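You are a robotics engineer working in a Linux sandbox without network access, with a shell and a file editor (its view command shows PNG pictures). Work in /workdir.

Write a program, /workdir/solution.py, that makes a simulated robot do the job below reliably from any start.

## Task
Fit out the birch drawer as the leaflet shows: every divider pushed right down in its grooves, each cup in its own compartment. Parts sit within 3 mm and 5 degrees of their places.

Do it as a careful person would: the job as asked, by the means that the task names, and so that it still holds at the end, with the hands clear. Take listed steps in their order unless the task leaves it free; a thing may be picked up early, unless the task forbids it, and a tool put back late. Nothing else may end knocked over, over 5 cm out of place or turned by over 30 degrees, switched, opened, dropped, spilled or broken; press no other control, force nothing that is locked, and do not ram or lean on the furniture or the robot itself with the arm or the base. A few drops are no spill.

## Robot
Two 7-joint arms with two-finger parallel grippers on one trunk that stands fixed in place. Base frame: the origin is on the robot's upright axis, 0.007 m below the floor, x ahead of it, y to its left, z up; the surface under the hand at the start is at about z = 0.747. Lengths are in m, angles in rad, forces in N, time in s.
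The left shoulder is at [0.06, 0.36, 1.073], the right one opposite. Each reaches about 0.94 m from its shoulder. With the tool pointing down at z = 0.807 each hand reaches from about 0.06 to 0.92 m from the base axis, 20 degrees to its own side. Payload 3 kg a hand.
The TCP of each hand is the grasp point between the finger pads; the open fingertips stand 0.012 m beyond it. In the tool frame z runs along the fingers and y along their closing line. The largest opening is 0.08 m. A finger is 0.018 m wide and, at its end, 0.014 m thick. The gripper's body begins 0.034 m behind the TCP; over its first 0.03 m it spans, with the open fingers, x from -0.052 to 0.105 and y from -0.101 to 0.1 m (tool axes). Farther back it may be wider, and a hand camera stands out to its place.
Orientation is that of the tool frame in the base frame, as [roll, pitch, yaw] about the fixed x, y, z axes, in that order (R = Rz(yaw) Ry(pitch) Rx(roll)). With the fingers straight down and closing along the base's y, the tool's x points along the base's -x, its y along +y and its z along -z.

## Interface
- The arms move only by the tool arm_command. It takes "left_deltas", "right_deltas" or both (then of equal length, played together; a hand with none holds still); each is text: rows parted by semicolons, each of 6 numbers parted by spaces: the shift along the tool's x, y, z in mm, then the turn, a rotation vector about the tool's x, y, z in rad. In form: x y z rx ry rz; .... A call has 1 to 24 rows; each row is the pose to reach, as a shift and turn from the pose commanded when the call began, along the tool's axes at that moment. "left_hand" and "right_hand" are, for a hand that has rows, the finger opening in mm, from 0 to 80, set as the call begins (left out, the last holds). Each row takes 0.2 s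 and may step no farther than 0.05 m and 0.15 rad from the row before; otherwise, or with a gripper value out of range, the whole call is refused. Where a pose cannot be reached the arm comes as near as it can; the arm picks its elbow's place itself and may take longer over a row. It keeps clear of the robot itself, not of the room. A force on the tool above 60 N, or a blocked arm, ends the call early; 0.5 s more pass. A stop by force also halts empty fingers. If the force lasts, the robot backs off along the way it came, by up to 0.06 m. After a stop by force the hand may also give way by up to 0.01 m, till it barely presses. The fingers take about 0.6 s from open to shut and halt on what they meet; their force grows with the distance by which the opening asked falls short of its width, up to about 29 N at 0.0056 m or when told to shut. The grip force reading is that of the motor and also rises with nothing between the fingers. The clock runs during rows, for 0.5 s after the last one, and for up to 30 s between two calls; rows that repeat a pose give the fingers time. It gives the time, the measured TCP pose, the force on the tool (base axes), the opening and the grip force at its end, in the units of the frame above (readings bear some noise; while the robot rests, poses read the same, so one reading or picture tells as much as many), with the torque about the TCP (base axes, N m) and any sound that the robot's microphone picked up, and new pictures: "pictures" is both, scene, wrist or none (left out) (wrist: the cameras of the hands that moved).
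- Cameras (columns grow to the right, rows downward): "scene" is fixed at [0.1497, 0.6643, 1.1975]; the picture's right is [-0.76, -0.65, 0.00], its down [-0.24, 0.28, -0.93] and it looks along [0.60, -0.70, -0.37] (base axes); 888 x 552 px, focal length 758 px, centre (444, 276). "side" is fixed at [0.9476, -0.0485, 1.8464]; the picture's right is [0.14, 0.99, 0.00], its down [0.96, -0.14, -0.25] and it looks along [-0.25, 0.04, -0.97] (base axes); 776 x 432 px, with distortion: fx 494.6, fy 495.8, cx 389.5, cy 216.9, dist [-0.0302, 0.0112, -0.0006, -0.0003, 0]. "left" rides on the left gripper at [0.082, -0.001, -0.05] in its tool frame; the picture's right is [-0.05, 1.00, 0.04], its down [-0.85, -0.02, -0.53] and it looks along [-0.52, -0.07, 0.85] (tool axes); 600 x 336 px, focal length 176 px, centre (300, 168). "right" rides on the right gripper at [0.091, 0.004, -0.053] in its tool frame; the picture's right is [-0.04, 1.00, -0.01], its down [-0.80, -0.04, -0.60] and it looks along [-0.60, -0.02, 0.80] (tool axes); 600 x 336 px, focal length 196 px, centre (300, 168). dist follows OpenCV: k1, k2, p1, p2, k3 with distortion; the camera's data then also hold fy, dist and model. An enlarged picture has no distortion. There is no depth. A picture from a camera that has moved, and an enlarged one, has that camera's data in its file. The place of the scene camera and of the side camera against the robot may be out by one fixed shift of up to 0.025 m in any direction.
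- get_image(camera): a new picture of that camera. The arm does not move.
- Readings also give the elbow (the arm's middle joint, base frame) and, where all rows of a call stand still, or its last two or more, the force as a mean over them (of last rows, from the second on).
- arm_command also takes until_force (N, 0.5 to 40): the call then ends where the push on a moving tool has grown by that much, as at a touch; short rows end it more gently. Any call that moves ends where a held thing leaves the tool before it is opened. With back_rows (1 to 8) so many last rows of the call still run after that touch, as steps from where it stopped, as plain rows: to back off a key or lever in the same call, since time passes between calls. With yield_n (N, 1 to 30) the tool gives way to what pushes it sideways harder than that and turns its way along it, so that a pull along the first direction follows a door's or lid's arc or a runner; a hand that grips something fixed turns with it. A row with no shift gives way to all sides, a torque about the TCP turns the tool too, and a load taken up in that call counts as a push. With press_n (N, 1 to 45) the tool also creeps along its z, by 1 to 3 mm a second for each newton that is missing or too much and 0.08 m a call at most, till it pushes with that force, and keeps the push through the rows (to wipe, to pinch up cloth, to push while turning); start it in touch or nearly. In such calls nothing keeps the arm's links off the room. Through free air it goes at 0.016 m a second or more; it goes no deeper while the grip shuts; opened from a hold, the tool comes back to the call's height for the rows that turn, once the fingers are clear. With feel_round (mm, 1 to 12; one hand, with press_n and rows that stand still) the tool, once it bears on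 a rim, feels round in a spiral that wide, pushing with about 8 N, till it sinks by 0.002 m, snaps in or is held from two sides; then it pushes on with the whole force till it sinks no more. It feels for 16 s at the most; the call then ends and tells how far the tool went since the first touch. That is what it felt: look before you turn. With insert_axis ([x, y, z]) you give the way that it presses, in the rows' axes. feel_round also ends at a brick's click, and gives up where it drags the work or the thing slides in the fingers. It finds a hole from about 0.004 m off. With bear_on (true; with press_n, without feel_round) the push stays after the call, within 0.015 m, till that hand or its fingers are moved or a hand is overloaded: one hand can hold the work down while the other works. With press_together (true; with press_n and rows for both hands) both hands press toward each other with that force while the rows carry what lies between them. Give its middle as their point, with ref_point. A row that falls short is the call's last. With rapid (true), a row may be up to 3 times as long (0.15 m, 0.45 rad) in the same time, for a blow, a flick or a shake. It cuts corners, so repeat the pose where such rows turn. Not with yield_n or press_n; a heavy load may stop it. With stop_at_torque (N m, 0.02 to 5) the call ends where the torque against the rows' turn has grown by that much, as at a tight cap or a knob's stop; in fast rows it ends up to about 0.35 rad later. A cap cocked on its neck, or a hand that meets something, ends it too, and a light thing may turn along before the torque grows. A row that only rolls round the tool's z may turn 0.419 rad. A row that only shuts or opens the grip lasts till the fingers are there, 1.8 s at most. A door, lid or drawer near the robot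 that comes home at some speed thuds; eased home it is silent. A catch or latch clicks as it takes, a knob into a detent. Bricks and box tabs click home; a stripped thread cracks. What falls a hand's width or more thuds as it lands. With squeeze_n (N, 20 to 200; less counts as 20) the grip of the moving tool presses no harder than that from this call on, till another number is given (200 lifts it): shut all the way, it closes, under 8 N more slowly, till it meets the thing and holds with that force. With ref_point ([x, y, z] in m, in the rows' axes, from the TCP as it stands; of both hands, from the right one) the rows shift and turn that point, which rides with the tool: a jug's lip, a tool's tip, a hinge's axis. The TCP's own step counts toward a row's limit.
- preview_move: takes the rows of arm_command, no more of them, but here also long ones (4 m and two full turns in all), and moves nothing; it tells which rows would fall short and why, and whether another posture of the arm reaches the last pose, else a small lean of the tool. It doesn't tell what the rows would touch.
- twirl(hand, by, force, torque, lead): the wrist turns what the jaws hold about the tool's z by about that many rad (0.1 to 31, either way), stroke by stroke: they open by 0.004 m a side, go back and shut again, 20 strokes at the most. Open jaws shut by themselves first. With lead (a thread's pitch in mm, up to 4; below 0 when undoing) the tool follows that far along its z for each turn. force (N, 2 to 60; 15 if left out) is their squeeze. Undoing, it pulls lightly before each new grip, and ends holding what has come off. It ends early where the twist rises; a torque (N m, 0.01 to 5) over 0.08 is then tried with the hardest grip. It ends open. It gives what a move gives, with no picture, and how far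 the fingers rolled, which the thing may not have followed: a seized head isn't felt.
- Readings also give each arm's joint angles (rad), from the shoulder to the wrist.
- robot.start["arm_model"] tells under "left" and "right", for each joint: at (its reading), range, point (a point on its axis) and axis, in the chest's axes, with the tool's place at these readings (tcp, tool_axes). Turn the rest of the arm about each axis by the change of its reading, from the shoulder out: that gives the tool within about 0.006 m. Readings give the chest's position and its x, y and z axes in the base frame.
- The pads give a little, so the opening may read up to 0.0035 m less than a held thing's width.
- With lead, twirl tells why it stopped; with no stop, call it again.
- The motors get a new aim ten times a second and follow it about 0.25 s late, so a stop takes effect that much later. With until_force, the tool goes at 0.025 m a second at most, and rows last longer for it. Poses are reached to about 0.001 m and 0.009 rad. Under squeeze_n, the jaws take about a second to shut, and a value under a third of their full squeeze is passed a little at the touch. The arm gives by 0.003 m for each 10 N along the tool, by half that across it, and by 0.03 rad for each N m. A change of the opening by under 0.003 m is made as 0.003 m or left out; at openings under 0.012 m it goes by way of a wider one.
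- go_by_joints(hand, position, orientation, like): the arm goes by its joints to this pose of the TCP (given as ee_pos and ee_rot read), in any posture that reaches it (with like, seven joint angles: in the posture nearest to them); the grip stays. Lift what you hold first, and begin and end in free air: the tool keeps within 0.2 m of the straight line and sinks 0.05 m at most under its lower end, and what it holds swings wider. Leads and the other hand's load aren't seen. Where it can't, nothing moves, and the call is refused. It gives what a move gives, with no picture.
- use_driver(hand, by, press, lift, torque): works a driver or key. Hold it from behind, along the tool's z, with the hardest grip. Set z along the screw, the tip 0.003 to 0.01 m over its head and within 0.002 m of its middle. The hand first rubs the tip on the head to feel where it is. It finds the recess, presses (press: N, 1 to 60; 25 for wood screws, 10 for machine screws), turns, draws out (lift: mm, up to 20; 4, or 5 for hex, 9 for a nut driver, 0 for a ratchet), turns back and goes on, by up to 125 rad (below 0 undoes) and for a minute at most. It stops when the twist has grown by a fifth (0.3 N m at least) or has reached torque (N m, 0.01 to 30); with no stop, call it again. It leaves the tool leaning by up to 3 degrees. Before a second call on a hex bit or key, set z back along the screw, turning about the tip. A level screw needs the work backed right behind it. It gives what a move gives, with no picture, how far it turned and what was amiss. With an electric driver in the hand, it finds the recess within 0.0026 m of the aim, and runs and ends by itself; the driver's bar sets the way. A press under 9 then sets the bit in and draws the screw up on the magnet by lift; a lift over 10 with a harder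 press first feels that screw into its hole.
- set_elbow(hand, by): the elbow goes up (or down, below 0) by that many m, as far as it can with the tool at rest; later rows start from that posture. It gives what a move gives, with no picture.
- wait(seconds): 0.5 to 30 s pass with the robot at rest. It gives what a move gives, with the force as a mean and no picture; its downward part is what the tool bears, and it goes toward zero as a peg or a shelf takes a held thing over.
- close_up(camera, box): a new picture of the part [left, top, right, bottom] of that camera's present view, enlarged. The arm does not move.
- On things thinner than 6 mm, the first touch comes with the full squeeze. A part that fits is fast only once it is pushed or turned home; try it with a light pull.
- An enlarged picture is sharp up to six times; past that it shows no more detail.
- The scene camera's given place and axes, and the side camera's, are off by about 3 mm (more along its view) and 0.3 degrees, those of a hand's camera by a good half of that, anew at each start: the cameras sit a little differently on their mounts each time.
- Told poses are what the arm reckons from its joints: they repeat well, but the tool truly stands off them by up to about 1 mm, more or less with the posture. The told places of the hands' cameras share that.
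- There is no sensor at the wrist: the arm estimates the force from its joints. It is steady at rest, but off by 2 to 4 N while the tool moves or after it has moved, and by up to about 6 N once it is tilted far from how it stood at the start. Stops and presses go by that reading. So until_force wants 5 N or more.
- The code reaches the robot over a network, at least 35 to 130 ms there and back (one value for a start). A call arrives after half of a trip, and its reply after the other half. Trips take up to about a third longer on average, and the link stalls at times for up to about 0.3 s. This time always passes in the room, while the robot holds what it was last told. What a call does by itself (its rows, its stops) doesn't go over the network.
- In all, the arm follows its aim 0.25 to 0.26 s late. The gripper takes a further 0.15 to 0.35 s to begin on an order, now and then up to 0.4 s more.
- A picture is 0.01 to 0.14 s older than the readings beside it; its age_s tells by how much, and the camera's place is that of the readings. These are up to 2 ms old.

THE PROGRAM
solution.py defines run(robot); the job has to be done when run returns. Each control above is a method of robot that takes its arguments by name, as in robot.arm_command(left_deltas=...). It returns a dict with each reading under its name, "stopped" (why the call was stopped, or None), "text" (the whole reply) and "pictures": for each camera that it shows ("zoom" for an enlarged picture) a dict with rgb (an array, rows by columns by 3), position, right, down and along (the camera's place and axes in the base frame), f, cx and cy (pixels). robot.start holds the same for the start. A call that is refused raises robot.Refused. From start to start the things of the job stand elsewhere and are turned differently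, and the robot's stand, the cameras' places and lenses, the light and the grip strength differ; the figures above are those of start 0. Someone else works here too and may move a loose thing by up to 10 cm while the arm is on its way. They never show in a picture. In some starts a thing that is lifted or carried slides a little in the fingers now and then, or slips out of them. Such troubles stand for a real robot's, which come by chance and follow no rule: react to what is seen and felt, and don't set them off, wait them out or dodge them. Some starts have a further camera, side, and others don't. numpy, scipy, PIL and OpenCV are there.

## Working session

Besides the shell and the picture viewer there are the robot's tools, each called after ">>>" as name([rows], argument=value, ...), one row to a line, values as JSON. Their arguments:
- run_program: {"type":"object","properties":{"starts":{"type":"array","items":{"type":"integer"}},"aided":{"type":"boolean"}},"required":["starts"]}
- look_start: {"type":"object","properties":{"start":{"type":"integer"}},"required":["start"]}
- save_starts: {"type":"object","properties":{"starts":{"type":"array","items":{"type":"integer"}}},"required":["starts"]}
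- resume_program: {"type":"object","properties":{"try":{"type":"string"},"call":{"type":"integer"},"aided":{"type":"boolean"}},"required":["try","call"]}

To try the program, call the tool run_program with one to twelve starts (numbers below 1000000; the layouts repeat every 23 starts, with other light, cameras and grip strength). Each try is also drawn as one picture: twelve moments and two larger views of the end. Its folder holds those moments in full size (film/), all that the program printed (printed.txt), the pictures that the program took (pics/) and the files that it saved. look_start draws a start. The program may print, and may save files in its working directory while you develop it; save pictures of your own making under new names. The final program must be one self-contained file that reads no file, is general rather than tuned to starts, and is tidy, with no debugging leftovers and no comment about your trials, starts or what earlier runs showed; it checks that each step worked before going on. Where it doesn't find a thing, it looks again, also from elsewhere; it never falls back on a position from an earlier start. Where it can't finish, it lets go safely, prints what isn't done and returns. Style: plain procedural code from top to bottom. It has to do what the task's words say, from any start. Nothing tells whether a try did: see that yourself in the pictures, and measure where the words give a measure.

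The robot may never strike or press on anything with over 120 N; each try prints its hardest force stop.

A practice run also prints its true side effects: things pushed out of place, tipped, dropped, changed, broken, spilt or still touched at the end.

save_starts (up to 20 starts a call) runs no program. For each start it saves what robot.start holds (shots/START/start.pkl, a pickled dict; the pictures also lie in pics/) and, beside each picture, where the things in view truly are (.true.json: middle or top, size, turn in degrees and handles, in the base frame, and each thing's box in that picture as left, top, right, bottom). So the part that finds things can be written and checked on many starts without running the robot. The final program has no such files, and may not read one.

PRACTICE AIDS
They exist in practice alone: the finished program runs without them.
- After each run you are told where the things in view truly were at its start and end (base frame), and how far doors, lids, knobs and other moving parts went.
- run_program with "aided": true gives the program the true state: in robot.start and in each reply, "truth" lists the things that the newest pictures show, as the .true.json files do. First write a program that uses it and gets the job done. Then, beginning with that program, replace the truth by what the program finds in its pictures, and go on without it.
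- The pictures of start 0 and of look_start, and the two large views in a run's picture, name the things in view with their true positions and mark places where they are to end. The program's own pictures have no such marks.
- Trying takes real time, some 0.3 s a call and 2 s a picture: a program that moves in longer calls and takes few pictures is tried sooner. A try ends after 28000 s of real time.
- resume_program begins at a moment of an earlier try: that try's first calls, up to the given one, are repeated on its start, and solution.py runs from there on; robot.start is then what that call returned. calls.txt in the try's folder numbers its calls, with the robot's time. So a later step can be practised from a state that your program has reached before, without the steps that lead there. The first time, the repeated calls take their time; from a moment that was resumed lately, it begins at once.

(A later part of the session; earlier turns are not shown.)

```bash
cd /workdir && sed -n 620,1075p solution.py
```

```text
            return
        move(hand, off_wall(shifted(S['aim'][hand], [0, 0.04 * side_of(hand), 0.005]), 0.025), until_force=10)


def snap(hand, points=None, most=4.0):
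    """A view from a hand's camera, enlarged as far as the points, if any, allow."""
    camera = S['camera'][hand]
    size, zoom = camera['size'], 1.0
    if points is not None:
        pixels = np.clip(project(dict(camera, eye=tool(hand) @ camera['mount']), points), 0, size)
        low, high = pixels.min(0), pixels.max(0)
        zoom = min(most, *(size / (high - low + 1)))
    if zoom < 1.1:
        picture = S['robot'].get_image(camera=hand)['pictures'][hand]
    else:
        corner = np.clip((low + high - size / zoom) / 2, 0, size - size / zoom)
        picture = S['robot'].close_up(camera=hand, box=np.r_[corner, corner + size / zoom].tolist())['pictures']['zoom']
    T = eye_of(picture) @ inv(camera['told'])
    image = picture['rgb'].astype(np.float32)
    return {'image': np.uint8(image), 'smooth': cv2.GaussianBlur(image, (0, 0), 0.6), 'field': edge_field(image),
            'unclaimed': np.ones(image.shape[:2], np.uint8), 'hand': hand,
            'f': picture['f'], 'centre': np.array([picture['cx'], picture['cy']]),
            'eye': T @ camera['mount'], 'tool': T, 'blinds': [(T, hand_boxes(opening(hand)))]}


def viewpoint(hand, target, yaw, tilt, distance):
    """The tool pose at which the camera faces along yaw and sees the target at that tilt from plumb."""
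    axes = tool_axes(yaw, max(0.44 - tilt, -0.4))
    eye = target + distance * turn(UP * yaw) @ [-np.sin(tilt), 0, np.cos(tilt)]
    return pose(eye - axes @ S['camera'][hand]['mount'][:3, 3], axes)


def look(hand, target, yaw, tilt, distance):
    """Aims the camera at the target, as near to that tilt as the arm allows."""
    park(other(hand))
    for lean in np.arange(tilt, 1.0, 0.05):
        goal = viewpoint(hand, target, yaw, lean, distance)
        if reaches(hand, goal, 0.70):
            return travel(hand, goal, S['table'] + 0.18, rest=3)
    return False


def watch(hand, T):
    """Brings the idle hand to where it sees the face of a board at T, from its own side of the table."""
    options = []
    for yaw in -side_of(hand) * np.radians(np.arange(30, 151, 5)):
        goal = viewpoint(hand, np.r_[T[:2, 3], S['table'] + 0.08], yaw, 1.15, 0.35)
        if reaches(hand, goal, 0.69) and goal[0, 3] < 0.8 and wall_room(goal) > 0.08:
            options.append((abs(np.cos(yaw - yaw_of(T))) ** 2 + 0.1 * abs(yaw), goal))
    need(options, 'the idle hand cannot look on')
    travel(hand, min(options, key=lambda option: option[0])[1], S['table'] + 0.18, width=0.08, rest=3)


def calibrate(hand):
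    """Finds how the camera truly sits on the hand, from the edges of the fingers."""
    told, fits = S['camera'][hand]['told'], []
    for y in (0.3, 0.2, 0.36):
        travel(hand, pose([0.45, y * side_of(hand), 0.97], tool_axes(0, 0.7)), 0.97, rest=3, width=0.08)
        view = dict(snap(hand, tool(hand)[None, :3, 3], 2.2), blinds=[])
        edges = FINGER_EDGES + [0, opening(hand) / 2, 0]
        fingers = np.concatenate([edges, edges * [1, -1, 1]]), np.zeros((1, 2, 3))
        for depth in np.arange(-10, 11) / 1000:
            T = best_shift([view], *fingers, view['tool'], (lattice([0.007, 0.007, 0], 0.0003) + UP * depth) @ told[:3, :3].T)[1]
            T, _, share = fit_edges([view], *fingers, T, [0.002] * 3 + [0.0023] * 3 + [0], reach=2.0)
            fits.append((share, inv(T) @ view['eye']))
        share, S['camera'][hand]['mount'] = max(fits + [(0.5, told)], key=lambda fit: fit[0])
        if share > 0.8:
            return


def corners(kind, T, margin=0.0):
    boxes = shape(kind)[1]
    low, high = boxes[:, 0].min(0) - [margin, margin, 0], boxes[:, 1].max(0) + [margin, margin, 0]
    return carry(T, np.stack(np.meshgrid(*zip(low, high)), -1).reshape(-1, 3))


def outline(kind, scale=None):
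    """The edges round the top of a standing thing."""
    edges = shape(kind, scale)[0]
    if kind in LENGTH:
        x, y, z = edges.max((0, 1))
        return ring(rectangle(x, y), z)
    return edges[(edges[..., 2] > edges[..., 2].max() - 1e-6).all(1)]


def cup_ring(walls):
    """Points round a cup's top, so many wall thicknesses in from its outside."""
    share = 1 - walls * CUP_WALL / CUP_RADIUS
    return outline('cup')[:48, 0] * [share, share, 1]


def find_drawer():
    """Finds the drawer, and with it the table's height and the scale of the kit."""
    for hand, y in (('left', 0.0), ('right', -0.1), ('left', 0.25), ('right', -0.3)):
        look(hand, [0.66, y, S['table'] + DRAWER_HEIGHT], -0.3 * side_of(hand), 0.3, 0.42)
        wide = snap(hand)
        yaws = np.radians(np.arange(-36, 37, 2))
        score, x, y, yaw, scale = max(
            detect([wide], outline('drawer', s), S['table'] + DRAWER_HEIGHT * s, (0.64, y), (0.2, 0.35), yaws, 0.004)[0] + (s,)
            for s in np.arange(0.88, 1.13, 0.02))
        if score < 0.35:
            continue
        T, growth, _ = fit_edges([wide], *shape('drawer', scale), upright(x, y, S['table'], yaw), [0.01, 0.01, 0, 0, 0, 0.05, 0.03])
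        S['scale'] = scale = scale * growth
        look(hand, carry(T, [-0.02, 0, DRAWER_HEIGHT]), -0.3 * side_of(hand), 0.3, 0.18)
        views = [snap(hand)]
        # One view leaves the distance open: a nearer one picks it along that view's rays.
        eye, trials = wide['eye'][:3, 3], []
        for k in np.arange(0.92, 1.08, 0.003):
            placed = pose(eye + (T[:3, 3] - eye) * k, T[:3, :3])
            trials.append(best_shift(views, *shape('drawer', scale * k), placed, lattice([0.002, 0.002, 0], 0.001)) + (scale * k,))
        _, T, scale = max(trials, key=lambda trial: trial[0])
        T, growth, share = fit_edges(views + [wide], *shape('drawer', scale), T, [0.01, 0.01, 0.01, 0, 0, 0.05, 0.03])
        if share > 0.5:
            # The grooves in the side walls tell which way round it stands.
            edges, boxes = shape('drawer', scale * growth)
            grooves = edges[(abs(edges[:, 0, 0]) < 0.1 * scale) & (np.ptp(edges[..., 2], axis=1) > 0.01)]
            T = max((T, T @ upright(0, 0, 0, np.pi)), key=lambda T: best_shift(views, grooves, boxes, T, lattice([0.002, 0.002, 0], 0.0005))[0])
            S.update(drawer={'kind': 'drawer', 'T': T}, home=T[:3, 3], scale=scale * growth, table=T[2, 3])
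            return wide
    raise Stuck('the drawer was not found')


def find_wall():
    """Finds the line, right of the kit, where the table's colour ends."""
    look('right', S['home'] - [0.1, 0.25, 0], 0, 0.2, 0.38)
    view = snap('right')
    yaw, distance = choices(np.radians(np.arange(-25, 25, 0.5)), np.arange(0.48, 0.95, 0.003))
    normals = turn(yaw[:, None] * UP)[..., 1]
    lines = (S['home'] - normals * distance[:, None])[:, None] + np.cross(normals, UP)[:, None] * np.linspace(-0.25, 0.25, 30)[:, None]
    inside, outside = (project(view, lines + side * normals[:, None]) for side in (0.006, -0.006))
    steps = np.diff(np.log((read_pixels(view['smooth'], inside) + 1) / (read_pixels(view['smooth'], outside) + 1)))
    scores = norm((np.clip(steps, -0.2, 0.2) * in_frame(view, outside)[..., None]).mean(1), axis=1)
    best = scores.argmax()
    S['wall'] = np.r_[normals[best], distance[best] - normals[best] @ S['home']]


def find_leaflet(views):
    soft = [softened(view, view['f'] / 150) for view in views]
    trials, fits = [], []
    for yaw in np.radians(np.arange(-30, 31, 1.5)):
        T = upright(*S['drawer']['T'][:3, 3] + [0.3, 0, LEAFLET_FOOT], yaw) @ pose(np.zeros(3), turn([0, LEAFLET_LEAN, 0]))
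        trials.append(best_shift(soft, *shape('leaflet'), T, lattice([0.14, 0.22, 0], 0.004) @ T[:3, :3]))
    for _, T in sorted(trials, key=lambda trial: -trial[0])[:6]:
        for reach in (6.0, 4.0):
            T, _, share = fit_edges(views, *shape('leaflet'), T, [0.01, 0.01, 0.01, 0.02, 0, 0.02, 0], reach)
        fits.append((share, T))
    S['leaflet'] = {'kind': 'leaflet', 'T': max(fits, key=lambda fit: fit[0])[1]}


def nearest_views(views, T, count=6):
    """The views that have this place nearest to their middle."""
    return sorted(views, key=lambda view: norm(carry(inv(view['eye']), T[:3, 3]) * [0.7, 1, 0.4]))[:count]


def colours_at(view, points, solids):
    pixels = project(view, points)
    u, v = np.rint(pixels[in_frame(view, pixels) & ~hidden(view, points, solids)]).astype(int).T
    return view['smooth'][v, u]


def learn_colours(views):
    """Notes the colours of the tops and of the sides of the parts as they stand."""
    floor = carry(S['drawer']['T'], lattice([0.08, 0.15, 0], 0.01) + UP * 0.008)
    for hand in HANDS:
        S['camera'][hand]['tint'] = np.median(np.concatenate([colours_at(view, floor, []) for view in views if view['hand'] == hand]), 0)
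    for thing in loose():
        points, normals = skin(thing['kind'], 1000)
        top, side = normals[:, 2] > 0.5, (normals[:, 2] < 0.5) & (points[:, 2] > RACK_TOP)
        faces = [(points[top] * [1, 0.6, 1], normals[top]), (points[side], normals[side])]
        for face, outward in faces + [(cup_ring(0.5), np.tile(UP, (48, 1)))] * (thing['kind'] == 'cup'):
            cells = []
            for view in views:
                eye = carry(inv(thing['T']), view['eye'][:3, 3])
                facing = face[outward @ eye > 0.35 * norm(eye)]
                cells.extend(hues(view, colours_at(view, carry(thing['T'], facing), solids_but(None))))
            if len(cells) > 30:
                S['hues'].setdefault(thing['kind'], []).append(np.array(cells))


def weigh_colours(views):
    """Works out how typical each colour is of each kind of part in these views: 0 at best, falling with the odds."""
    def density(cells):
        return gaussian_filter(np.bincount(cells, minlength=np.prod(HUES)).reshape(HUES) / len(cells), [1.1, 1.1, 0.7]).ravel()

    def blend(top, side):
        """A leaning face is lit in between a top and a side."""
        return np.ravel_multi_index(np.add(*(np.unravel_index(np.resize(cells, 500), HUES) for cells in (top, side))) // 2, HUES)

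    usual = density(np.concatenate([hues(view, view['smooth'][::3, ::3]).ravel() for view in views]))
    for kind, faces in S['hues'].items():
        samples = faces + [blend(*pair) for pair in zip(faces, faces[1:])]
        odds = [np.log(density(cells) / (usual + 1e-6) + 1e-6) for cells in samples]
        S['typical'][kind] = np.clip(np.max([each - np.median(each[cells]) for each, cells in zip(odds, samples)], 0), -6, 0)


def blueness(views, T):
    rim = carry(T, cup_ring(0.5))
    colour = np.median(np.concatenate([colours_at(view, rim, []) for view in nearest_views(views, T, 3)] + [np.ones((1, 3))]), 0)
    return (colour[2] - colour[0]) / colour.sum()


def name_cups(views):
    cups = [thing for thing in loose() if thing['kind'] == 'cup']
    colours = [blueness(views, cup['T']) for cup in cups]
    free = [name for name in BLUENESS if all(thing['name'] != name for thing in fitted())]
    names = min(permutations(free, len(cups)), key=lambda names: norm([BLUENESS[name] - colour for name, colour in zip(names, colours)]))
    for cup, name in zip(cups, names):
        cup['name'] = name


def missing(kind):
    return COUNT[kind] - sum(thing['kind'] == kind for thing in S['things'])


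def claim(views, thing):
    """Strikes a known thing's edges out of the views."""
    for view in views:
        points = visible_marks(view, shape(thing['kind'])[0], thing['T'], [solid(thing)], 1.5)[0]
        u, v = np.rint(project(view, carry(thing['T'], points))).astype(int).T
        keep = np.ones_like(view['unclaimed'])
        keep[v, u] = 0
        view['unclaimed'] *= cv2.erode(keep, np.ones((3, 3), np.uint8))
        view['field'] *= view['unclaimed'][..., None]


def refit(views, kind, T, play, solids):
    """Fits a thing that may have shifted and turned on what it rests on. Gives pose and the share of edges found."""
    steep = np.minimum(abs(T[2, :3]), 1)
    give = np.r_[play * np.sqrt(1 - steep ** 2), 0.04 * steep * [1, 1, kind != 'cup'], 0]
    return fit_edges(nearest_views(views, T), *shape(kind), T, give, solids=solids)[::2]


def stands(T):
    return T[2, 2] > 0.99


def standing_poses(views, kind):
    top, floor = outline(kind), S['table'] + RACK_FLOOR * S['scale'] * (kind != 'cup')
    yaws = [0] if kind == 'cup' else np.arange(0, np.pi, 0.0045 / LENGTH[kind])
    places = detect(views, top, floor + top[0, 0, 2], (0.66, S['drawer']['T'][1, 3]), (0.4, 0.66), yaws, 0.002, 24, solids_but(None))
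    return [refit(views, kind, upright(x, y, floor, yaw), 0.002, solids_but(None))[0] for _, x, y, yaw in places]


def laid_down(kind):
    """A thing's pose as it lies on its side, about the middle of its underside."""
    _, y, z = shape(kind)[0].max((0, 1))
    return pose([0, z / 2, y], turn([np.pi / 2, 0, 0]))


def lying_poses(views, kind):
    """Poses of a board, flat on the drawer's floor, that would account for stray edges."""
    floor, face = S['table'] + FLOOR * S['scale'], ring(rectangle(LENGTH[kind] / 2, HEIGHT / 2), THICK) * S['scale']
    yaws = np.arange(0, np.pi, 0.0045 / LENGTH[kind])
    places = detect(views, face, floor + face[0, 0, 2], S['drawer']['T'][:2, 3], (0.15, 0.22), yaws, 0.002, 12, solids_but(None))
    return [refit(views, kind, upright(x, y, floor, yaw) @ laid_down(kind), 0.002, solids_but(None))[0] for _, x, y, yaw in places]


def flipped(kind, T, axis):
    middle = pose(UP * shape(kind)[0][..., 2].max() / 2)
    return T @ middle @ pose(np.zeros(3), turn(np.eye(3)[axis] * np.pi)) @ inv(middle)


def in_drawer(kind, T):
    x, y, _ = abs(carry(inv(S['drawer']['T']), corners(kind, T).mean(0))) / S['scale']
    return x < DRAWER_DEPTH / 2 and y < DRAWER_WIDTH / 2


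def merits(views, points, normals, marks, poses):
    """For each of many poses of a thing: how well its skin covers the stray colour, how well its marks
    lie on the stray edges, and how well it keeps out of the known things."""
    planes = np.c_[normals, -(normals * points).sum(1)].T
    skin_points, edge_points = (np.c_[group, np.ones(len(group))].T for group in (points, marks))
    colour = edges = 0
    for view in views:
        seen_at, eyes = (inv(view['eye']) @ poses)[:, :3], inv(poses) @ view['eye'][:, 3]
        areas = np.maximum(eyes @ planes, 0) / cdist(eyes[:, :3], points) ** 3
        colour += (areas * read_chart(view, 'stray colour', seen_at @ skin_points)).mean(1)
        edges += read_chart(view, 'stray edges', seen_at @ edge_points).mean(1)
    outside = distances((poses[:, :3] @ skin_points[:, ::3]).swapaxes(1, 2).reshape(-1, 3), solids_but(None), 0) > -0.001
    return np.c_[colour, edges, outside.reshape(len(poses), -1).mean(1)]


def tumble(views, kind, spot, weights, random):
    """A random search about a spot, from coarse to fine, for the pose with the most merit."""
    (points, normals), edges = skin(kind), shape(kind)[0]
    lengths = np.cumsum(norm(edges[:, 1] - edges[:, 0], axis=1))
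    marks = along_edges(edges, np.diff(np.rint(200 * lengths / lengths[-1]), prepend=0).astype(int))[0]
    middle = pose(UP * points[:, 2].max() / 2)
    turning = np.minimum(0.025 / norm((points - middle[:3, 3])[:, None] * (1 - np.eye(3)), axis=2).max(0), 0.7)
    angles = random.uniform(-1, 1, (1200, 3)) * [np.pi, 2 * turning[1], np.pi]
    poses = pose(random.normal(spot, [0.003, 0.003, 0.01], (1200, 3)), Rotation.from_euler('ZYX', angles).as_matrix()) @ inv(middle)
    for spread in 0.75 ** np.arange(13):
        poses[:, 2, 3] = np.maximum(poses[:, 2, 3], S['table'] - (poses[:, 2, :3] @ points.T).min(1))
        best = poses[np.argsort(-merits(views, points, normals, marks, poses) @ weights)[:10]]
        shifts, spins = random.normal(0, spread, (2, 200, 3))
        poses = best[np.arange(200) % 10] @ middle @ pose(shifts * (0.008 + np.ptp(points, axis=0) / 8), turn(spins * turning)) @ inv(middle)
    return best[0]


def chart_strays(view, kind, tolerance):
    """Charts the edges, and the patches of a part's colour, that no known thing accounts for."""
    if 'depth' not in view:
        view['depth'] = depth_map(view, solids_but(None))
        view['known'] = cv2.dilate(np.uint8(view['depth'] < depth_map(dict(view, blinds=[]), [solid(S['drawer'])])), None)
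    gain = np.clip(1 + S['typical'][kind][hues(view, view['smooth'][::2, ::2])] / tolerance, -1, 1 - view['known'])
    view['stray colour'] = cv2.GaussianBlur(gain, (0, 0), 0.7)
    view['stray edges'] = np.subtract(*(cv2.GaussianBlur(norm(view['field'], axis=2), (0, 0), blur)[::2, ::2] for blur in (1.5, 6)))


def fallen_poses(views, kind):
    """Poses of a part, in any attitude, that would account for stray colour and edges."""
    spots = lattice([0.4, 0.66, 0.04], 0.008) + [0.66, S['drawer']['T'][1, 3], S['table'] + 0.045]
    floor, swing, poses = S['table'] + FLOOR * S['scale'], 0.002 / shape(kind)[0][..., 0].max(), []
    for tolerance in (1.0, 2.5):
        votes = 0
        for view in views:
            chart_strays(view, kind, tolerance)
            votes += read_chart(view, 'stray colour', carry(inv(view['eye']), spots).T)
        for weight in (3, 20, 100) * 9:
            spot = spots[votes.argmax()]
            votes *= np.minimum(0.85 + 2 * norm(spots - spot, axis=1), 1) * (spots != spot).any(1)
            T = tumble(nearest_views(views, pose(spot), 8), kind, spot, [1, weight, 100], S['random'])
            T = T if T[2, 2] > 0 else flipped(kind, T, 0)
            T = T if T[2, 1] > 0 else flipped(kind, T, 2)
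            give = [0.002] * 3 + [0.05, swing, swing * (kind != 'cup'), 0]
            T = fit_edges(nearest_views(views, T), *shape(kind), T, give, solids=solids_but(None))[0]
            x, y, z = corners(kind, T).mean(0)
            if kind != 'cup' and in_drawer(kind, T) and z < floor + 0.013:
                T = refit(views, kind, upright(x, y, floor, yaw_of(T)) @ laid_down(kind), 0.003, solids_but(None))[0]
            poses.append(T)
    return poses


def sunken_poses(views, thing):
    """Poses of a part, last known over the drawer, that may have slid straight down."""
    kind, T, give = thing['kind'], thing['T'], [0.001, 0.001, 0.004, 0.01, 0.05, 0.01, 0]
    heights = S['table'] + FLOOR * S['scale'] + np.arange(0, HEIGHT * (in_drawer(kind, T) and T[2, 2] > 0.97), 0.004)
    return [fit_edges(nearest_views(views, T), *shape(kind), at_height(T, z), give, solids=solids_but(None))[0] for z in heights]


def hollowness(views, T):
    """Above 0 if the views show a rim round the upper end of a cup at T, below 0 if they show that end plain."""
    rim, inside = (carry(T, cup_ring(walls)) for walls in (0.6, 2.0))
    total = 0
    for view in nearest_views(views, T, 10):
        pixels = project(view, np.array([rim, inside]))
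        clear = in_frame(view, pixels).all(0) & ~hidden(view, inside, solids_but(None)) & (norm(pixels[0] - pixels[1], axis=1) > 2.5)
        if clear.sum() > 8 and carry(inv(T), view['eye'][:3, 3])[2] > CUP_HEIGHT + 0.03:
            contrast = abs(np.subtract(*np.log(read_pixels(view['smooth'], pixels[:, clear]).sum(-1) + 10)))
            total += (min(np.quantile(contrast, 0.75), 0.55) - 0.26) * norm(pixels[0] - pixels[1], axis=1)[clear].sum()
    return total


def wrong_end_up(views, kind, T):
    return kind == 'cup' and hollowness(views, T) < hollowness(views, flipped(kind, T, 0))


def evidence(views, kind, T):
    """How well its colour and the unclaimed edges, both along it and across, bear out a thing at T."""
    edges, boxes = shape(kind)
    core, solids = carry(T, box_points(boxes * [0.8, 0.5, 0.5], 0.004) + UP * 0.01), solids_but(None) + [(T, boxes)]
    if clearance(core, solids[:-1]) < 0 or core[:, 0].mean() < NEAREST - 0.06:
        return 0
    totals, counts, likeness = np.zeros(2), np.full(2, 30.0), [0]
    for view in nearest_views(views, T):
        points, directions = visible_marks(view, edges, T, solids)
        if len(points):
            lengthwise = abs(directions[:, 0]) > 0.707
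            totals += np.bincount(lengthwise, agreement(view, T, points, directions), 2)
            counts += np.bincount(lengthwise, minlength=2)
        if kind in S['typical']:
            likeness.extend(S['typical'][kind][hues(view, colours_at(view, carry(T, skin(kind)[0]), solids))])
    belief = 0.75 ** sum(norm(spot - core.mean(0)) < 0.06 and not stands(T) for spot in S['empty'])
    return belief * np.sqrt(np.maximum(totals / counts, 0).prod()) * np.interp(np.mean(likeness), [-5, -0.5], [0.6 * (kind == 'cup'), 1])


def adopt(views, kind, poses, least):
    """Adds the best borne out of these poses to the known things."""
    trials = [(np.inf, T) for T in poses]
    while trials and missing(kind):
        bound, T = trials.pop()
        score = evidence(views, kind, T)
        if score >= bound:
            S['things'].append({'kind': kind, 'T': flipped(kind, T, 0) if wrong_end_up(views, kind, T) else T, 'name': kind})
            claim(views, S['things'][-1])
        elif score > least:
            trials = sorted(trials + [(score, T)], key=lambda trial: trial[0])


def look_down(targets):
    views = []
    for x, y in targets:
        hand = HANDS[int(y < S['drawer']['T'][1, 3] / 2)]
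        target = np.array([x, y, S['table'] + 0.05])
        look(hand, target, 0, 0.1, 0.26)
        views.append(snap(hand, [target], 1.5))
    return views


def move_drawer_to(T):
    S['drawer']['T'] = T
    for thing in fitted():
        thing['T'] = T @ thing['place']


def follow_drawer(views):
    T, top = S['drawer']['T'], outline('drawer')
    yaws = yaw_of(T) + np.radians(np.arange(-30, 31, 1))
    _, x, y, yaw = detect(views, top, S['table'] + top[0, 0, 2], T[:2, 3], (0.15, 0.15), yaws, 0.003)[0]
    T, _, share = fit_edges(views, *shape('drawer'), upright(x, y, S['table'], yaw), [0.005, 0.005, 0, 0, 0, 0.03, 0], reach=4.0)
    move_drawer_to(T)


def look_round(spots):
    middle, before = S['home'][:2], S['drawer']['T'][:3, 3]
    views = look_down([middle + (x, side * y) for side in (1, -1) for x, y in spots] + [middle + (spots[1][0], 0.54)])
    follow_drawer(views)
    if norm(S['drawer']['T'][:3, 3] - before) > 0.025:
        S['home'] = S['home'] + S['drawer']['T'][:3, 3] - before
    return views


def survey(wide=None):
    """Looks all over the table for the parts that are not fitted yet; for those that do not stand where they
    should, it looks a second time from elsewhere. The first survey is given a wide view."""
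    before, S['things'] = loose(), fitted()
    views = look_round([(-0.17, 0.11), (0.02, 0.11), (0.2, 0.11), (0.2, 0.36), (0.02, 0.36), (-0.15, 0.33)])
    if wide:
        find_leaflet([wide] + views)
    for thing in others(None):
        claim(views, thing)
    known = {kind: [refit(views, kind, thing['T'], 0.002, solids_but(None))[0] for thing in before if thing['kind'] == kind] for kind in COUNT}
    for kind in COUNT:
        poses = standing_poses(views, kind) if wide else known[kind]
        adopt(views, kind, filter(stands, poses), 0.22)
    if wide:
        learn_colours(views)
    weigh_colours(views)
    if any(map(missing, COUNT)):
        more = look_round([(-0.26, 0.04), (-0.06, 0.02), (0.14, 0.02), (0.12, 0.24), (0.1, 0.42), (-0.07, 0.42), (-0.07, 0.24), (-0.26, 0.24)])
        for thing in others(None):
            claim(more, thing)
        views += more
        for kind in filter(missing, COUNT):
            poses = known[kind] + [T for thing in before if thing['kind'] == kind for T in sunken_poses(views, thing)]
            poses += [T for T in standing_poses(views, kind) if kind == 'cup' or wide or in_drawer(kind, T)]
            poses += [T for T in lying_poses(views, kind) if in_drawer(kind, T)] if kind != 'cup' else []
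            poses += fallen_poses(views, kind) if kind in S['typical'] else []
            adopt(views, kind, poses, 0.18)
    name_cups(views)


# ---------------------------------------------------------------- planning

def box_points(boxes, spacing=0.011):
```

```bash
cd /workdir && sed -n 1075,1480p solution.py
```

```text
def box_points(boxes, spacing=0.011):
    points = []
    for low, high in boxes:
        axes = [np.linspace(a, b, int(np.ceil((b - a) / spacing)) + 1) for a, b in zip(low, high)]
        points.append(np.stack(np.meshgrid(*axes), -1).reshape(-1, 3))
    return np.concatenate(points)


def hand_points(hand, width):
    """Points all over the parts of the hand and its camera that could meet something."""
    body = [[[-0.018, -0.101, -0.032], [0.018, 0.101, -0.032]], [[-0.029, -0.103, -0.056], [0.029, 0.103, -0.056]],
            [[-0.053, -0.016, -0.08], [-0.032, 0.016, -0.043]]]
    body += [[[-0.02, y, -0.095], [0.02, y, -0.05]] for y in (-0.104, 0.104)]
    camera = carry(S['camera'][hand]['mount'], box_points([[[-0.015, -0.015, -0.028], [0.015, 0.015, 0]]]))
    return np.concatenate([box_points(body), box_points(finger_boxes(width)), camera])


def distances(points, solids, most):
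    """How far each point keeps from the solids, up to `most`; below 0 inside them."""
    least = np.full(len(points), float(most))
    for T, boxes in solids:
        local, (low, high) = T[:3, :3].T @ points.T + inv(T)[:3, 3:], boxes.transpose(1, 2, 0)[..., None]
        near = np.maximum(low.min(1) - local, local - high.max(1)).max(0) < most
        local = local.compress(near, 1)[:, None]
        least[near] = np.minimum(least[near], np.maximum(low - local, local - high).max(0).min(0))
    return least


def clearance(points, solids, most=None):
    """How far the points keep from the solids: up to `most` or else their height over the table."""
    return distances(points, solids, most or points[:, 2].min() - S['table']).min()


def fitted():
    return [thing for thing in S['things'] if 'place' in thing]


def loose():
    return [thing for thing in S['things'] if 'place' not in thing]


def others(thing):
    return [S['drawer'], S['leaflet']] + [each for each in S['things'] if each is not thing]


def solids_but(thing):
    return [solid(each) for each in others(thing)]


def choices(*values):
    return [grid.ravel() for grid in np.meshgrid(*values)]


def both_ways(values):
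    return np.union1d(values, np.negative(values))


def tip_depth(pitch):
    """How far the fingertips' lowest corner lies under the TCP."""
    return 0.0105 * np.cos(pitch) + 0.009 * abs(np.sin(pitch))


# A set of grips is: their costs, the width between the pads, the tool in the thing's axes
# as the fingers shut, and the tool in these axes once the thing hangs free between the pads.

def edge_grips(kind, depths=(0.01, 0.005, 0.001), rolled=True):
    """Grips on a board's faces, over its upper edge."""
    rolls = np.arange(17) / 20 if kind == 'rail' else np.arange(5) / 10
    offset, depth, yaw, pitch, roll = choices(both_ways(GRIP_OFFSETS[kind]), depths, [0, np.pi], np.arange(-9, 10) / 10, both_ways(rolls * rolled))
    at = np.c_[offset * S['scale'] * np.cos(yaw), np.zeros(len(yaw)), HEIGHT * S['scale'] - depth]
    cost = 50 * abs(offset + 0.002) + 4 * abs(pitch) + 15 * abs(roll) + 30 * np.maximum(abs(roll) - 0.4, 0) + (0.01 - depth) ** 2 * 25000
    return cost, THICK * S['scale'], pose(at, tool_axes(yaw, pitch, roll)), pose(at, tool_axes(yaw, pitch))


def flat_grips(kind, plain=False):
    """Grips on the long edges of a lying board; the cheapest leave room for the other hand."""
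    pitches = np.arange(-8, 17 if kind == 'short' else 9) / 10
    ways = ([0.007], both_ways([0, 0.3, 0.6]), [0]) if plain else ([0.012, 0.007, 0.005, 0.0035], pitches, both_ways([0, 0.1, 0.2]))
    offset, yaw, depth, pitch, roll = choices(both_ways(GRIP_OFFSETS[kind][:5]), [0, np.pi], *ways)
    height = (THICK - HEIGHT / 2 * abs(roll)) * S['scale'] - depth + tip_depth(pitch)
    at = np.c_[offset * S['scale'] * np.cos(yaw), np.zeros(len(yaw)), height]
    cost = 50 * abs(offset - (0.022 if kind == 'short' else 0.058)) + 4 * abs(pitch - (0.7 if kind == 'short' else 0))
    cost += 15 * abs(roll) + np.interp(depth, [0.0035, 0.007, 0.012], [4.2, 0, 1])
    return cost, HEIGHT * S['scale'], *(inv(laid_down(kind)) @ pose(at, tool_axes(yaw, pitch, lean)) for lean in (roll, 0))


def lengthwise_grips():
    """Grips on the ends of a short board that lies or leans between dividers; the hand sinks the last bit by touch."""
    level = choices([0], [0, 0.12, -0.12], np.arange(-3, 4) / 50, np.arange(5) / 1000, [0, 0.01, -0.01])
    steep = choices(np.arange(-8, 9) / 5, [0, 0.12, -0.12], [0, 0.1, -0.1], [0.01], [0])
    pitch, skew, roll, depth, across = np.tile(np.hstack([level, steep]), 2)
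    yaw = np.repeat([np.pi / 2, -np.pi / 2], len(pitch) // 2)
    at = np.c_[0 * yaw, across + 0.018 * np.sin(pitch) * np.sin(yaw), THICK * S['scale'] - depth + tip_depth(pitch)]
    poses = pose(at, tool_axes(yaw + skew, pitch, roll)), pose(at, tool_axes(yaw, pitch)) @ pose(0.004 * UP)
    cost = 1200 * np.maximum(0.004 - depth, 0) + 40 * abs(roll) + 50 * abs(across) + 12 * abs(skew)
    return cost, LENGTH['short'] * S['scale'], *(inv(laid_down('short')) @ T for T in poses)


def rim_grips(most_pitch, most_roll=0.0):
    """Grips on a cup's wall, with the tool leaning by no more than that along the wall and across it."""
    pitches, rolls = (both_ways(np.arange(0, most + 0.01, 0.1)) for most in (most_pitch, most_roll))
    angle, yaw, pitch, roll = choices(np.radians(np.arange(0, 360, 15)), [-np.pi / 2, np.pi / 2], pitches, rolls)
    at = np.c_[np.c_[np.cos(angle), np.sin(angle)] * (CUP_RADIUS - CUP_WALL / 2), np.full(len(angle), CUP_HEIGHT - 0.002)] * S['scale']
    return 4 * abs(pitch) + 12 * abs(roll), CUP_WALL + 0.001, *(pose(at, tool_axes(angle + yaw, pitch, lean)) for lean in (roll, 0))


def body_grips():
    """Grips round the outside of a cup, from above, from the side and from below."""
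    yaw, pitch = choices(np.radians(np.arange(0, 360, 15)), np.arange(-24, 25) / 10)
    height = np.interp(abs(pitch), [1.0, np.pi - 1.0], [CUP_HEIGHT - 0.013, 0.013]) * S['scale']
    grip = pose(height[:, None] * UP, tool_axes(yaw, pitch)) @ pose(-0.003 * UP)
    return 2 * abs(pitch), 2 * CUP_RADIUS * S['scale'], grip, grip


def end_grips():
    """Grips on the rim and the bottom of a lying cup."""
    angle, yaw = choices(np.radians(np.arange(0, 360, 10)), [0, np.pi])
    grip = pose(np.zeros((len(angle), 3)), turn(angle[:, None] * UP)) @ inv(laid_down('cup'))
    grip = grip @ pose(np.tile(UP * 1.7 * CUP_RADIUS * S['scale'], (len(yaw), 1)), tool_axes(yaw))
    return np.zeros(len(yaw)), CUP_HEIGHT * S['scale'], grip, grip


def alike(thing, goal):
    """The poses in which a thing looks as it does at the goal; the long rail is swung round only high in the air."""
    poses = [goal @ upright(0, 0, 0, angle) for angle in np.radians(np.arange(0, 360, 15 if thing['kind'] == 'cup' else 180))]
    free = thing['kind'] != 'rail' or thing['T'][2, 3] > carrying_height()
    return [T for T in poses if free or T[:3, 0] @ thing['T'][:3, 0] >= 0]


def strain(hand, T):
    """A cost for a stretched arm, a wound-up or bent-back wrist, a steeply leaning tool and a near wall; endless out of reach."""
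    _, distance, roll = posture(hand, T)
    excess = [distance - 0.68, abs(roll - ROLL_MIDDLE[hand]) - 2.3, -0.1 - bend(hand, T), T[..., 2, 2] + 0.7, 0.05 - wall_room(T)]
    return np.where(reaches(hand, T), 0.2 * abs(roll) + np.tensordot([30, 2, 20, 10, 60], np.maximum(excess, 0), 1), np.inf)


def crowding(hand, T):
    """An endless cost where tool or wrist come near the other hand as it is parked."""
    way = T[..., :2, 3] - parked(other(hand))[:2, 3]
    return np.where((norm(way, axis=-1) < 0.28) | (norm(way - WRIST_BACK * T[..., :2, 2], axis=-1) < 0.24), np.inf, 0)


def best_plan(thing, grips, goals, limit, T=None):
    """The cheapest way, under the limit, to take a thing (as if it were at T) and to bring it to one of the goals,
    unless these are None. None if there is no way."""
    kind, around = thing['kind'], solids_but(thing)
    ends = np.reshape([end for goal in goals or [] for end in alike(thing, goal)], (-1, 4, 4))
    costs, span, closings, holds = grips
    T = thing['T'] if T is None else T
    starts, best = T @ closings, None
    play, margin = (0.006, 0.0003) if span > 0.06 and kind == 'short' else (TAKING_PLAY[kind], 0.002)
    widths = np.minimum(span + play + 0.025 * norm((closings - holds)[:, :3, 1], axis=1) * (span < 0.02), 0.08).round(4)
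    for hand in HANDS:
        body = cache(partial(hand_points, hand))
        cost = costs + strain(hand, starts) / 2 + crowding(hand, starts) + 4 * abs(starts[:, 2, 1]) * (kind == 'cup')
        for failed in S['failed']:
            cost += 6 * ((norm(starts[:, :3, 3] - failed[:3, 3], axis=1) < 0.011) & (starts[:, :3, 0] @ failed[:3, 0] > 0.9))
        for i in np.argsort(cost):
            if cost[i] >= limit:
                break
            points = carry(starts[i], body(widths[i]))
            if points[:, 2].min() < S['table'] + 0.001 or any(clearance(points, [each], 0.01) < margin for each in around):
                continue
            if any(clearance(points - back * (T @ holds[i])[:3, 2], around, 0.01) < margin / 2 for back in (0.006, 0.012, 0.024, 0.04)):
                continue
            plan = {'hand': hand, 'span': span, 'width': widths[i], 'grip': closings[i], 'hold': holds[i]}
            if goals is None:
                limit, best = cost[i], dict(plan, cost=cost[i])
            stops = ends @ holds[i]
            ending = np.where(reaches(hand, stops, STRETCH - 0.02), strain(hand, stops) + crowding(hand, stops), np.inf)
            for k in np.argsort(ending):
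                if cost[i] + ending[k] < limit and clearance(carry(stops[k], body(span + LEAVING_PLAY[kind])), around) > 0.0025:
                    limit, best = cost[i] + ending[k], dict(plan, goal=ends[k], cost=cost[i] + ending[k])
    return best


def rest_places(thing, lying=False):
    """Free places on the table, in front of the drawer, where a thing can be stood or laid and taken afresh."""
    farthest = min(corners('drawer', S['drawer']['T'])[:, 0].min() - (0.115 if lying else 0.06), 0.47)
    spots = [upright(max(x, NEAREST), y, S['table'], np.pi / 2) for y in (0, 0.08, -0.08, 0.16, -0.16, 0.24, -0.24) for x in (farthest, 0.36)]
    points = box_points(shape(thing['kind'])[1])
    spots = [T for T in spots if clearance(carry(T, points), solids_but(thing), 0.05) > 0.04]
    return [T @ upright(0, 0, 0, yaw) @ laid_down(thing['kind']) for T in spots for yaw in (0, np.pi)] if lying else spots


def resting_costs(hand, places, grip):
    places = np.reshape(places, (-1, 4, 4))
    return strain(hand, places @ grip) + crowding(hand, places @ grip) + 8 * abs(places[:, 1, 3])


def passing(giver, thing):
    """How the other hand can take over a board that is held flat: the board's pose in the air,
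    its pose in the giver's hand, and the taker's grip. None if there is no room for both hands."""
    kind, taker = thing['kind'], other(giver)
    yaw, pitch, roll, y = choices(np.radians(np.arange(0, 360, 15)), both_ways([0, 0.4 * (kind == 'short')]), [0.6, 0.8, 1.0], [-0.08, 0, 0.08])
    airs = pose(np.c_[0 * y + 0.52, y, 0 * y + S['table'] + 0.21], Rotation.from_euler('ZYX', np.c_[yaw, pitch, roll]).as_matrix())
    costs, span, grips, _ = edge_grips(kind, [0.01], False)
    places = [T @ upright(0, 0, 0, yaw) for T in rest_places(thing) for yaw in (0, np.pi)]
    costs += [resting_costs(taker, places, grip).min(initial=np.inf) for grip in grips]
    widths = {giver: thing['span'] + LEAVING_PLAY[kind], taker: span + 0.016}
    points = {hand: hand_points(hand, widths[hand]) for hand in HANDS}
    least, best = np.inf, None
    for held in (thing['held'], flipped(kind, thing['held'], 1)):
        for cost, grip in zip(costs, grips):
            tools = {giver: inv(held), taker: grip}
            room = min(clearance(carry(tools[hand], points[hand]), [(tools[other(hand)], hand_boxes(widths[other(hand)]))], 0.05) for hand in HANDS)
            if room < 0.006:
                continue
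            apart = abs(carry(tools[giver], -0.07 * UP)[0] - carry(grip, -0.07 * UP)[0])
            total = cost / 2 + 5 * abs(pitch) - 50 * min(room, 0.025) - 60 * min(apart, 0.11) - 0.5 * airs[:, :3, 0] @ (tool(giver) @ held)[:3, 0]
            for hand in HANDS:
                T = airs @ tools[hand]
                arm, _, wound = posture(hand, T)
                crossing = 0.12 - side_of(hand) * (arm + S['shoulder'][hand])[:, 1]
                total += strain(hand, T) + 0.5 * abs(wound - ROLL_MIDDLE[hand]) + np.maximum(0.35 - bend(hand, T), 0) * 5 + np.maximum(crossing, 0) * 30
            if total.min() < least:
                least, best = total.min(), (airs[total.argmin()], held, grip)
    return best


def leaflet():
    """The leaflet's steps: name, kind and place in the drawer's axes."""
    steps = [('rail', 'rail', RAIL_X, 0, np.pi / 2)]
    steps += [('grooved divider', 'grooved', GROOVED_X, COLUMN * k, 0) for k in (1.5, 0.5, -0.5, -1.5)]
    steps += [('back divider', 'short', BACK_X, COLUMN * k, 0) for k in (1.5, 0.5, -0.5)]
    steps += [('cross divider', 'short', GROOVED_X + ROW * row, COLUMN * k, np.pi / 2) for row, k in ((0, 2), (1, 1), (-1, -1), (0, -2))]
    steps += [(name, 'cup', BACK_X, COLUMN * k, 0) for name, k in (('white cup', 2), ('blue cup', 1), ('red cup', 0))]
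    return [(name, kind, upright(*np.array([x, y, FLOOR]) * S['scale'], yaw)) for name, kind, x, y, yaw in steps]


# ---------------------------------------------------------------- handling

def need(condition, trouble='the arm could not go on'):
    if not condition:
        raise Setback(trouble)


def carrying_height():
    return S['table'] + 0.15


def holds(hand, span):
    return max(span - 0.005, 0.001) < opening(hand) < span + 0.005


def set_fingers(hand, width):
    send(hand, [S['aim'][hand]] * 5, width=width, touching=True)


def relocate(views, thing, play):
    """Fits a resting thing anew, within `play` of where it was. True if it is there."""
    kind, T, solids = thing['kind'], thing['T'], solids_but(thing)
    T = best_shift(views, *shape(kind), T, lattice([play, play, 0], play / 12) @ T[:3, :3], solids)[1]
    T, share = refit(views, kind, T, play, solids)
    thing['T'] = T
    return share > 0.35


def take(thing, plan):
    """Takes a thing up. False if, seen from near by, it is a cup that lies the other way round."""
    hand, back = plan['hand'], -0.04 * (thing['T'] @ plan['hold'])[:3, 2]
    park(other(hand))
    S['failed'].append(thing['T'] @ plan['grip'])
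    need(travel(hand, shifted(thing['T'] @ plan['grip'], back + UP * 0.04), carrying_height(), width=plan['width'], rest=2))
    views = [snap(hand, corners(thing['kind'], thing['T'], 0.01))]
    if not relocate(views, thing, 0.006):
        S['empty'].append(corners(thing['kind'], thing['T']).mean(0))
        raise Setback('the part is not where it was')
    if wrong_end_up(views, thing['kind'], thing['T']):
        thing['T'] = flipped('cup', thing['T'], 0)
        return False
    goal = thing['T'] @ pose(plan['hold'][:3, 3], plan['grip'][:3, :3])
    move(hand, shifted(goal, back), goal, until_force=8)
    need(norm(gap(goal, tool(hand))[0]) < 0.004, 'the hand met something')
    set_fingers(hand, 0)
    if not holds(hand, plan['span']):
        set_fingers(hand, plan['width'])
        raise Setback('the fingers missed the part')
    thing.update(held=inv(plan['hold']), hand=hand, span=plan['span'])
    if not move(hand, shifted(goal, UP * 0.025), until_force=25):
        move(hand, goal, until_force=8)
        let_go(hand, thing)
        raise Setback('the part did not come up')
    S['failed'].pop()
    return True


def let_go(hand, thing):
    set_fingers(hand, thing['span'] + LEAVING_PLAY[thing['kind']])
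    del thing['held']


def lift(hand, height=0.08):
    return move(hand, shifted(S['aim'][hand], UP * height), step=0.02, rest=2)


def set_down(hand, thing, place):
    goal = place @ inv(thing['held'])
    need(travel(hand, shifted(goal, UP * 0.03), carrying_height()))
    need(holds(hand, thing['span']), 'the part slipped out')
    if move(hand, shifted(goal, UP * 0.003), until_force=8):
        move(hand, shifted(goal, -UP * 0.001), step=0.001, until_force=6, touching=True)
    thing['T'] = place
    let_go(hand, thing)
    lift(hand)


def put_away(hand, thing):
    """Stands a held thing on a free place, or else lays it there."""
    grip, points = inv(thing['held']), hand_points(hand, thing['span'] + LEAVING_PLAY[thing['kind']])
    for lying in (False, True):
        places = [T for place in rest_places(thing, lying) for T in alike(thing, place)]
        costs = resting_costs(hand, places, grip)
        for i in np.argsort(costs):
            if costs[i] < np.inf and clearance(carry(places[i] @ grip, points), solids_but(thing)) > 0.002:
                return set_down(hand, thing, places[i])
    raise Setback('there is no room to put the part down')


def stand_up(giver, thing):
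    """Passes a board that is held flat to the other hand, which stands it on the table."""
    taker, way = other(giver), passing(giver, thing)
    if way is None:
        return put_away(giver, thing)
    air, held, grip = way
    goal, span = air @ grip, THICK * S['scale']
    before = shifted(goal, 0.04 * (air[:3, 2] - goal[:3, 2]))
    need(travel(giver, air @ inv(held), carrying_height()))
    need(holds(giver, thing['span']), 'the part slipped out')
    need(travel(taker, shifted(before, [0, 0.08 * side_of(taker), 0]), carrying_height(), width=span + 0.016))
    if move(taker, before, goal, step=0.01, rest=1):
        set_fingers(taker, 0)
    if not holds(taker, span):
        set_fingers(taker, span + 0.016)
        move(taker, before, step=0.01)
        raise Setback('the other hand did not get the part')
    let_go(giver, thing)
    thing.update(T=air, held=inv(grip), hand=taker, span=span)
    away = shifted(S['aim'][giver], 0.04 * (air[:3, 1] - S['aim'][giver][:3, 2]))
    need(move(giver, away, shifted(away, [0, 0.08 * side_of(giver), 0]), step=0.015))
    park(giver)
    put_away(taker, thing)


def drag_ways(thing):
    """Free shifts for a lying board: first those after which it can be taken best, then those that give it more room."""
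    kind, T, around = thing['kind'], thing['T'], solids_but(thing)
    points, sets, ways = carry(T, box_points(shape(kind)[1])), [flat_grips(kind, True)] + [lengthwise_grips()] * (kind == 'short'), []
    middle, tight = points.mean(0), min(clearance(points, around, 1), 0) - 0.0015
    for yaw in yaw_of(S['drawer']['T']) + np.radians(np.arange(0, 360, 15)):
        step, ease = turn(UP * yaw) @ [0.002 if in_drawer(kind, T) else 0.015, 0, 0], [0]
        if any(norm(middle - start) < 0.3 * norm(tried) and step @ tried > 0.7 * norm(step) * norm(tried) for start, tried in S['dragged']):
            continue
        for shift in np.outer(np.arange(1, 0.13 / norm(step)), step):
            if (middle + shift)[0] < NEAREST or abs(middle + shift - S['home'])[1] > max(abs(middle - S['home'])[1], 0.4):
                break
            if clearance(points + shift, around, 0.01) < tight:
                break
            plans = filter(None, (best_plan(thing, grips, None, 12, shifted(T, shift)) for grips in sets))
            ease.append(next((2 - plan['cost'] / 12 for plan in plans), 0))
            gain = np.subtract(*(clearance(points + UP * 0.01 + way, around, 0.09) for way in (shift, 0)))
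            if ease[-1] or gain > 0.01:
                ways.append((sum(ease[-2:]) + gain - 0.1 * norm(shift), shift - step / 2 * bool(ease[-2])))
    return middle, [shift for _, shift in sorted(ways, key=lambda way: -way[0])]


def drag(thing):
    """Slides a lying board, under the fingertips, to where it has more room. False if there is no way to."""
    middle, shifts = drag_ways(thing)
    along, across = thing['T'][:3, 0], np.cross(UP, thing['T'][:3, 0])
    if in_drawer(thing['kind'], thing['T']):
        width, ways = 0, ([0, 0.01, -0.01], [0, 90, 180, 270], [0, 0.2, -0.2], np.arange(-2, 3) / 25)
    else:
        width, ways = min(LENGTH[thing['kind']] / 4, 0.06) * (abs(along[2]) < 0.05), ([0], [90, 270], np.arange(-4, 5) / 5, [0])
    offset, aside, yaw, pitch, roll = choices(both_ways([0, 0.08, 0.16, 0.24]), *ways)
    tops = middle + np.c_[offset * LENGTH[thing['kind']], aside, THICK / 2 + tip_depth(pitch)] @ [along, across, UP]
    touches = pose(tops, tool_axes(np.radians(yaw) + yaw_of(thing['T']), pitch, roll))
    for shift in shifts:
        costs = np.array([sum(strain(hand, T) + crowding(hand, T) for T in (touches, pose(shift) @ touches)) for hand in HANDS])
        costs += 20 * abs(offset) + 100 * abs(aside) + 4 * abs(pitch) + 10 * abs(roll)
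        for which, i in zip(*np.unravel_index(np.argsort(costs, axis=None)[:np.isfinite(costs).sum()], costs.shape)):
            hand, touch = HANDS[which], touches[i]
            body = carry(touch, hand_points(hand, width)) + UP * 0.004
            if all(clearance(body + shift * share, solids_but(thing)) > 0.002 for share in (0, 1, 0.5)):
                S['dragged'].append((middle, shift))
                park(other(hand))
                need(travel(hand, shifted(touch, UP * 0.05), carrying_height(), width=width, rest=2))
                move(hand, shifted(touch, -UP * 0.003), until_force=8, touching=True)
                pressing = at_height(touch, tool(hand)[2, 3] - 0.002)
                move(hand, pressing, rest=1, touching=True)
                move(hand, shifted(pressing, shift), until_force=15, touching=True)
                lift(hand)
                return True
    return False


def tipped(place, half, lead, trail):
    """A board's pose with its lower corners at +half and -half shifted by lead and trail from their seats."""
    lead, trail = np.array(lead), np.array(trail)
    return place @ pose((lead + trail) / 2, turn(np.cross([0.5 / half, 0, 0], lead - trail)))


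def seats(kind, place):
    """For the ends at +x and -x of a board: the middle of the groove's floor, and the groove's height."""
    scale, found = S['scale'], []
    for end in (1, -1):
```

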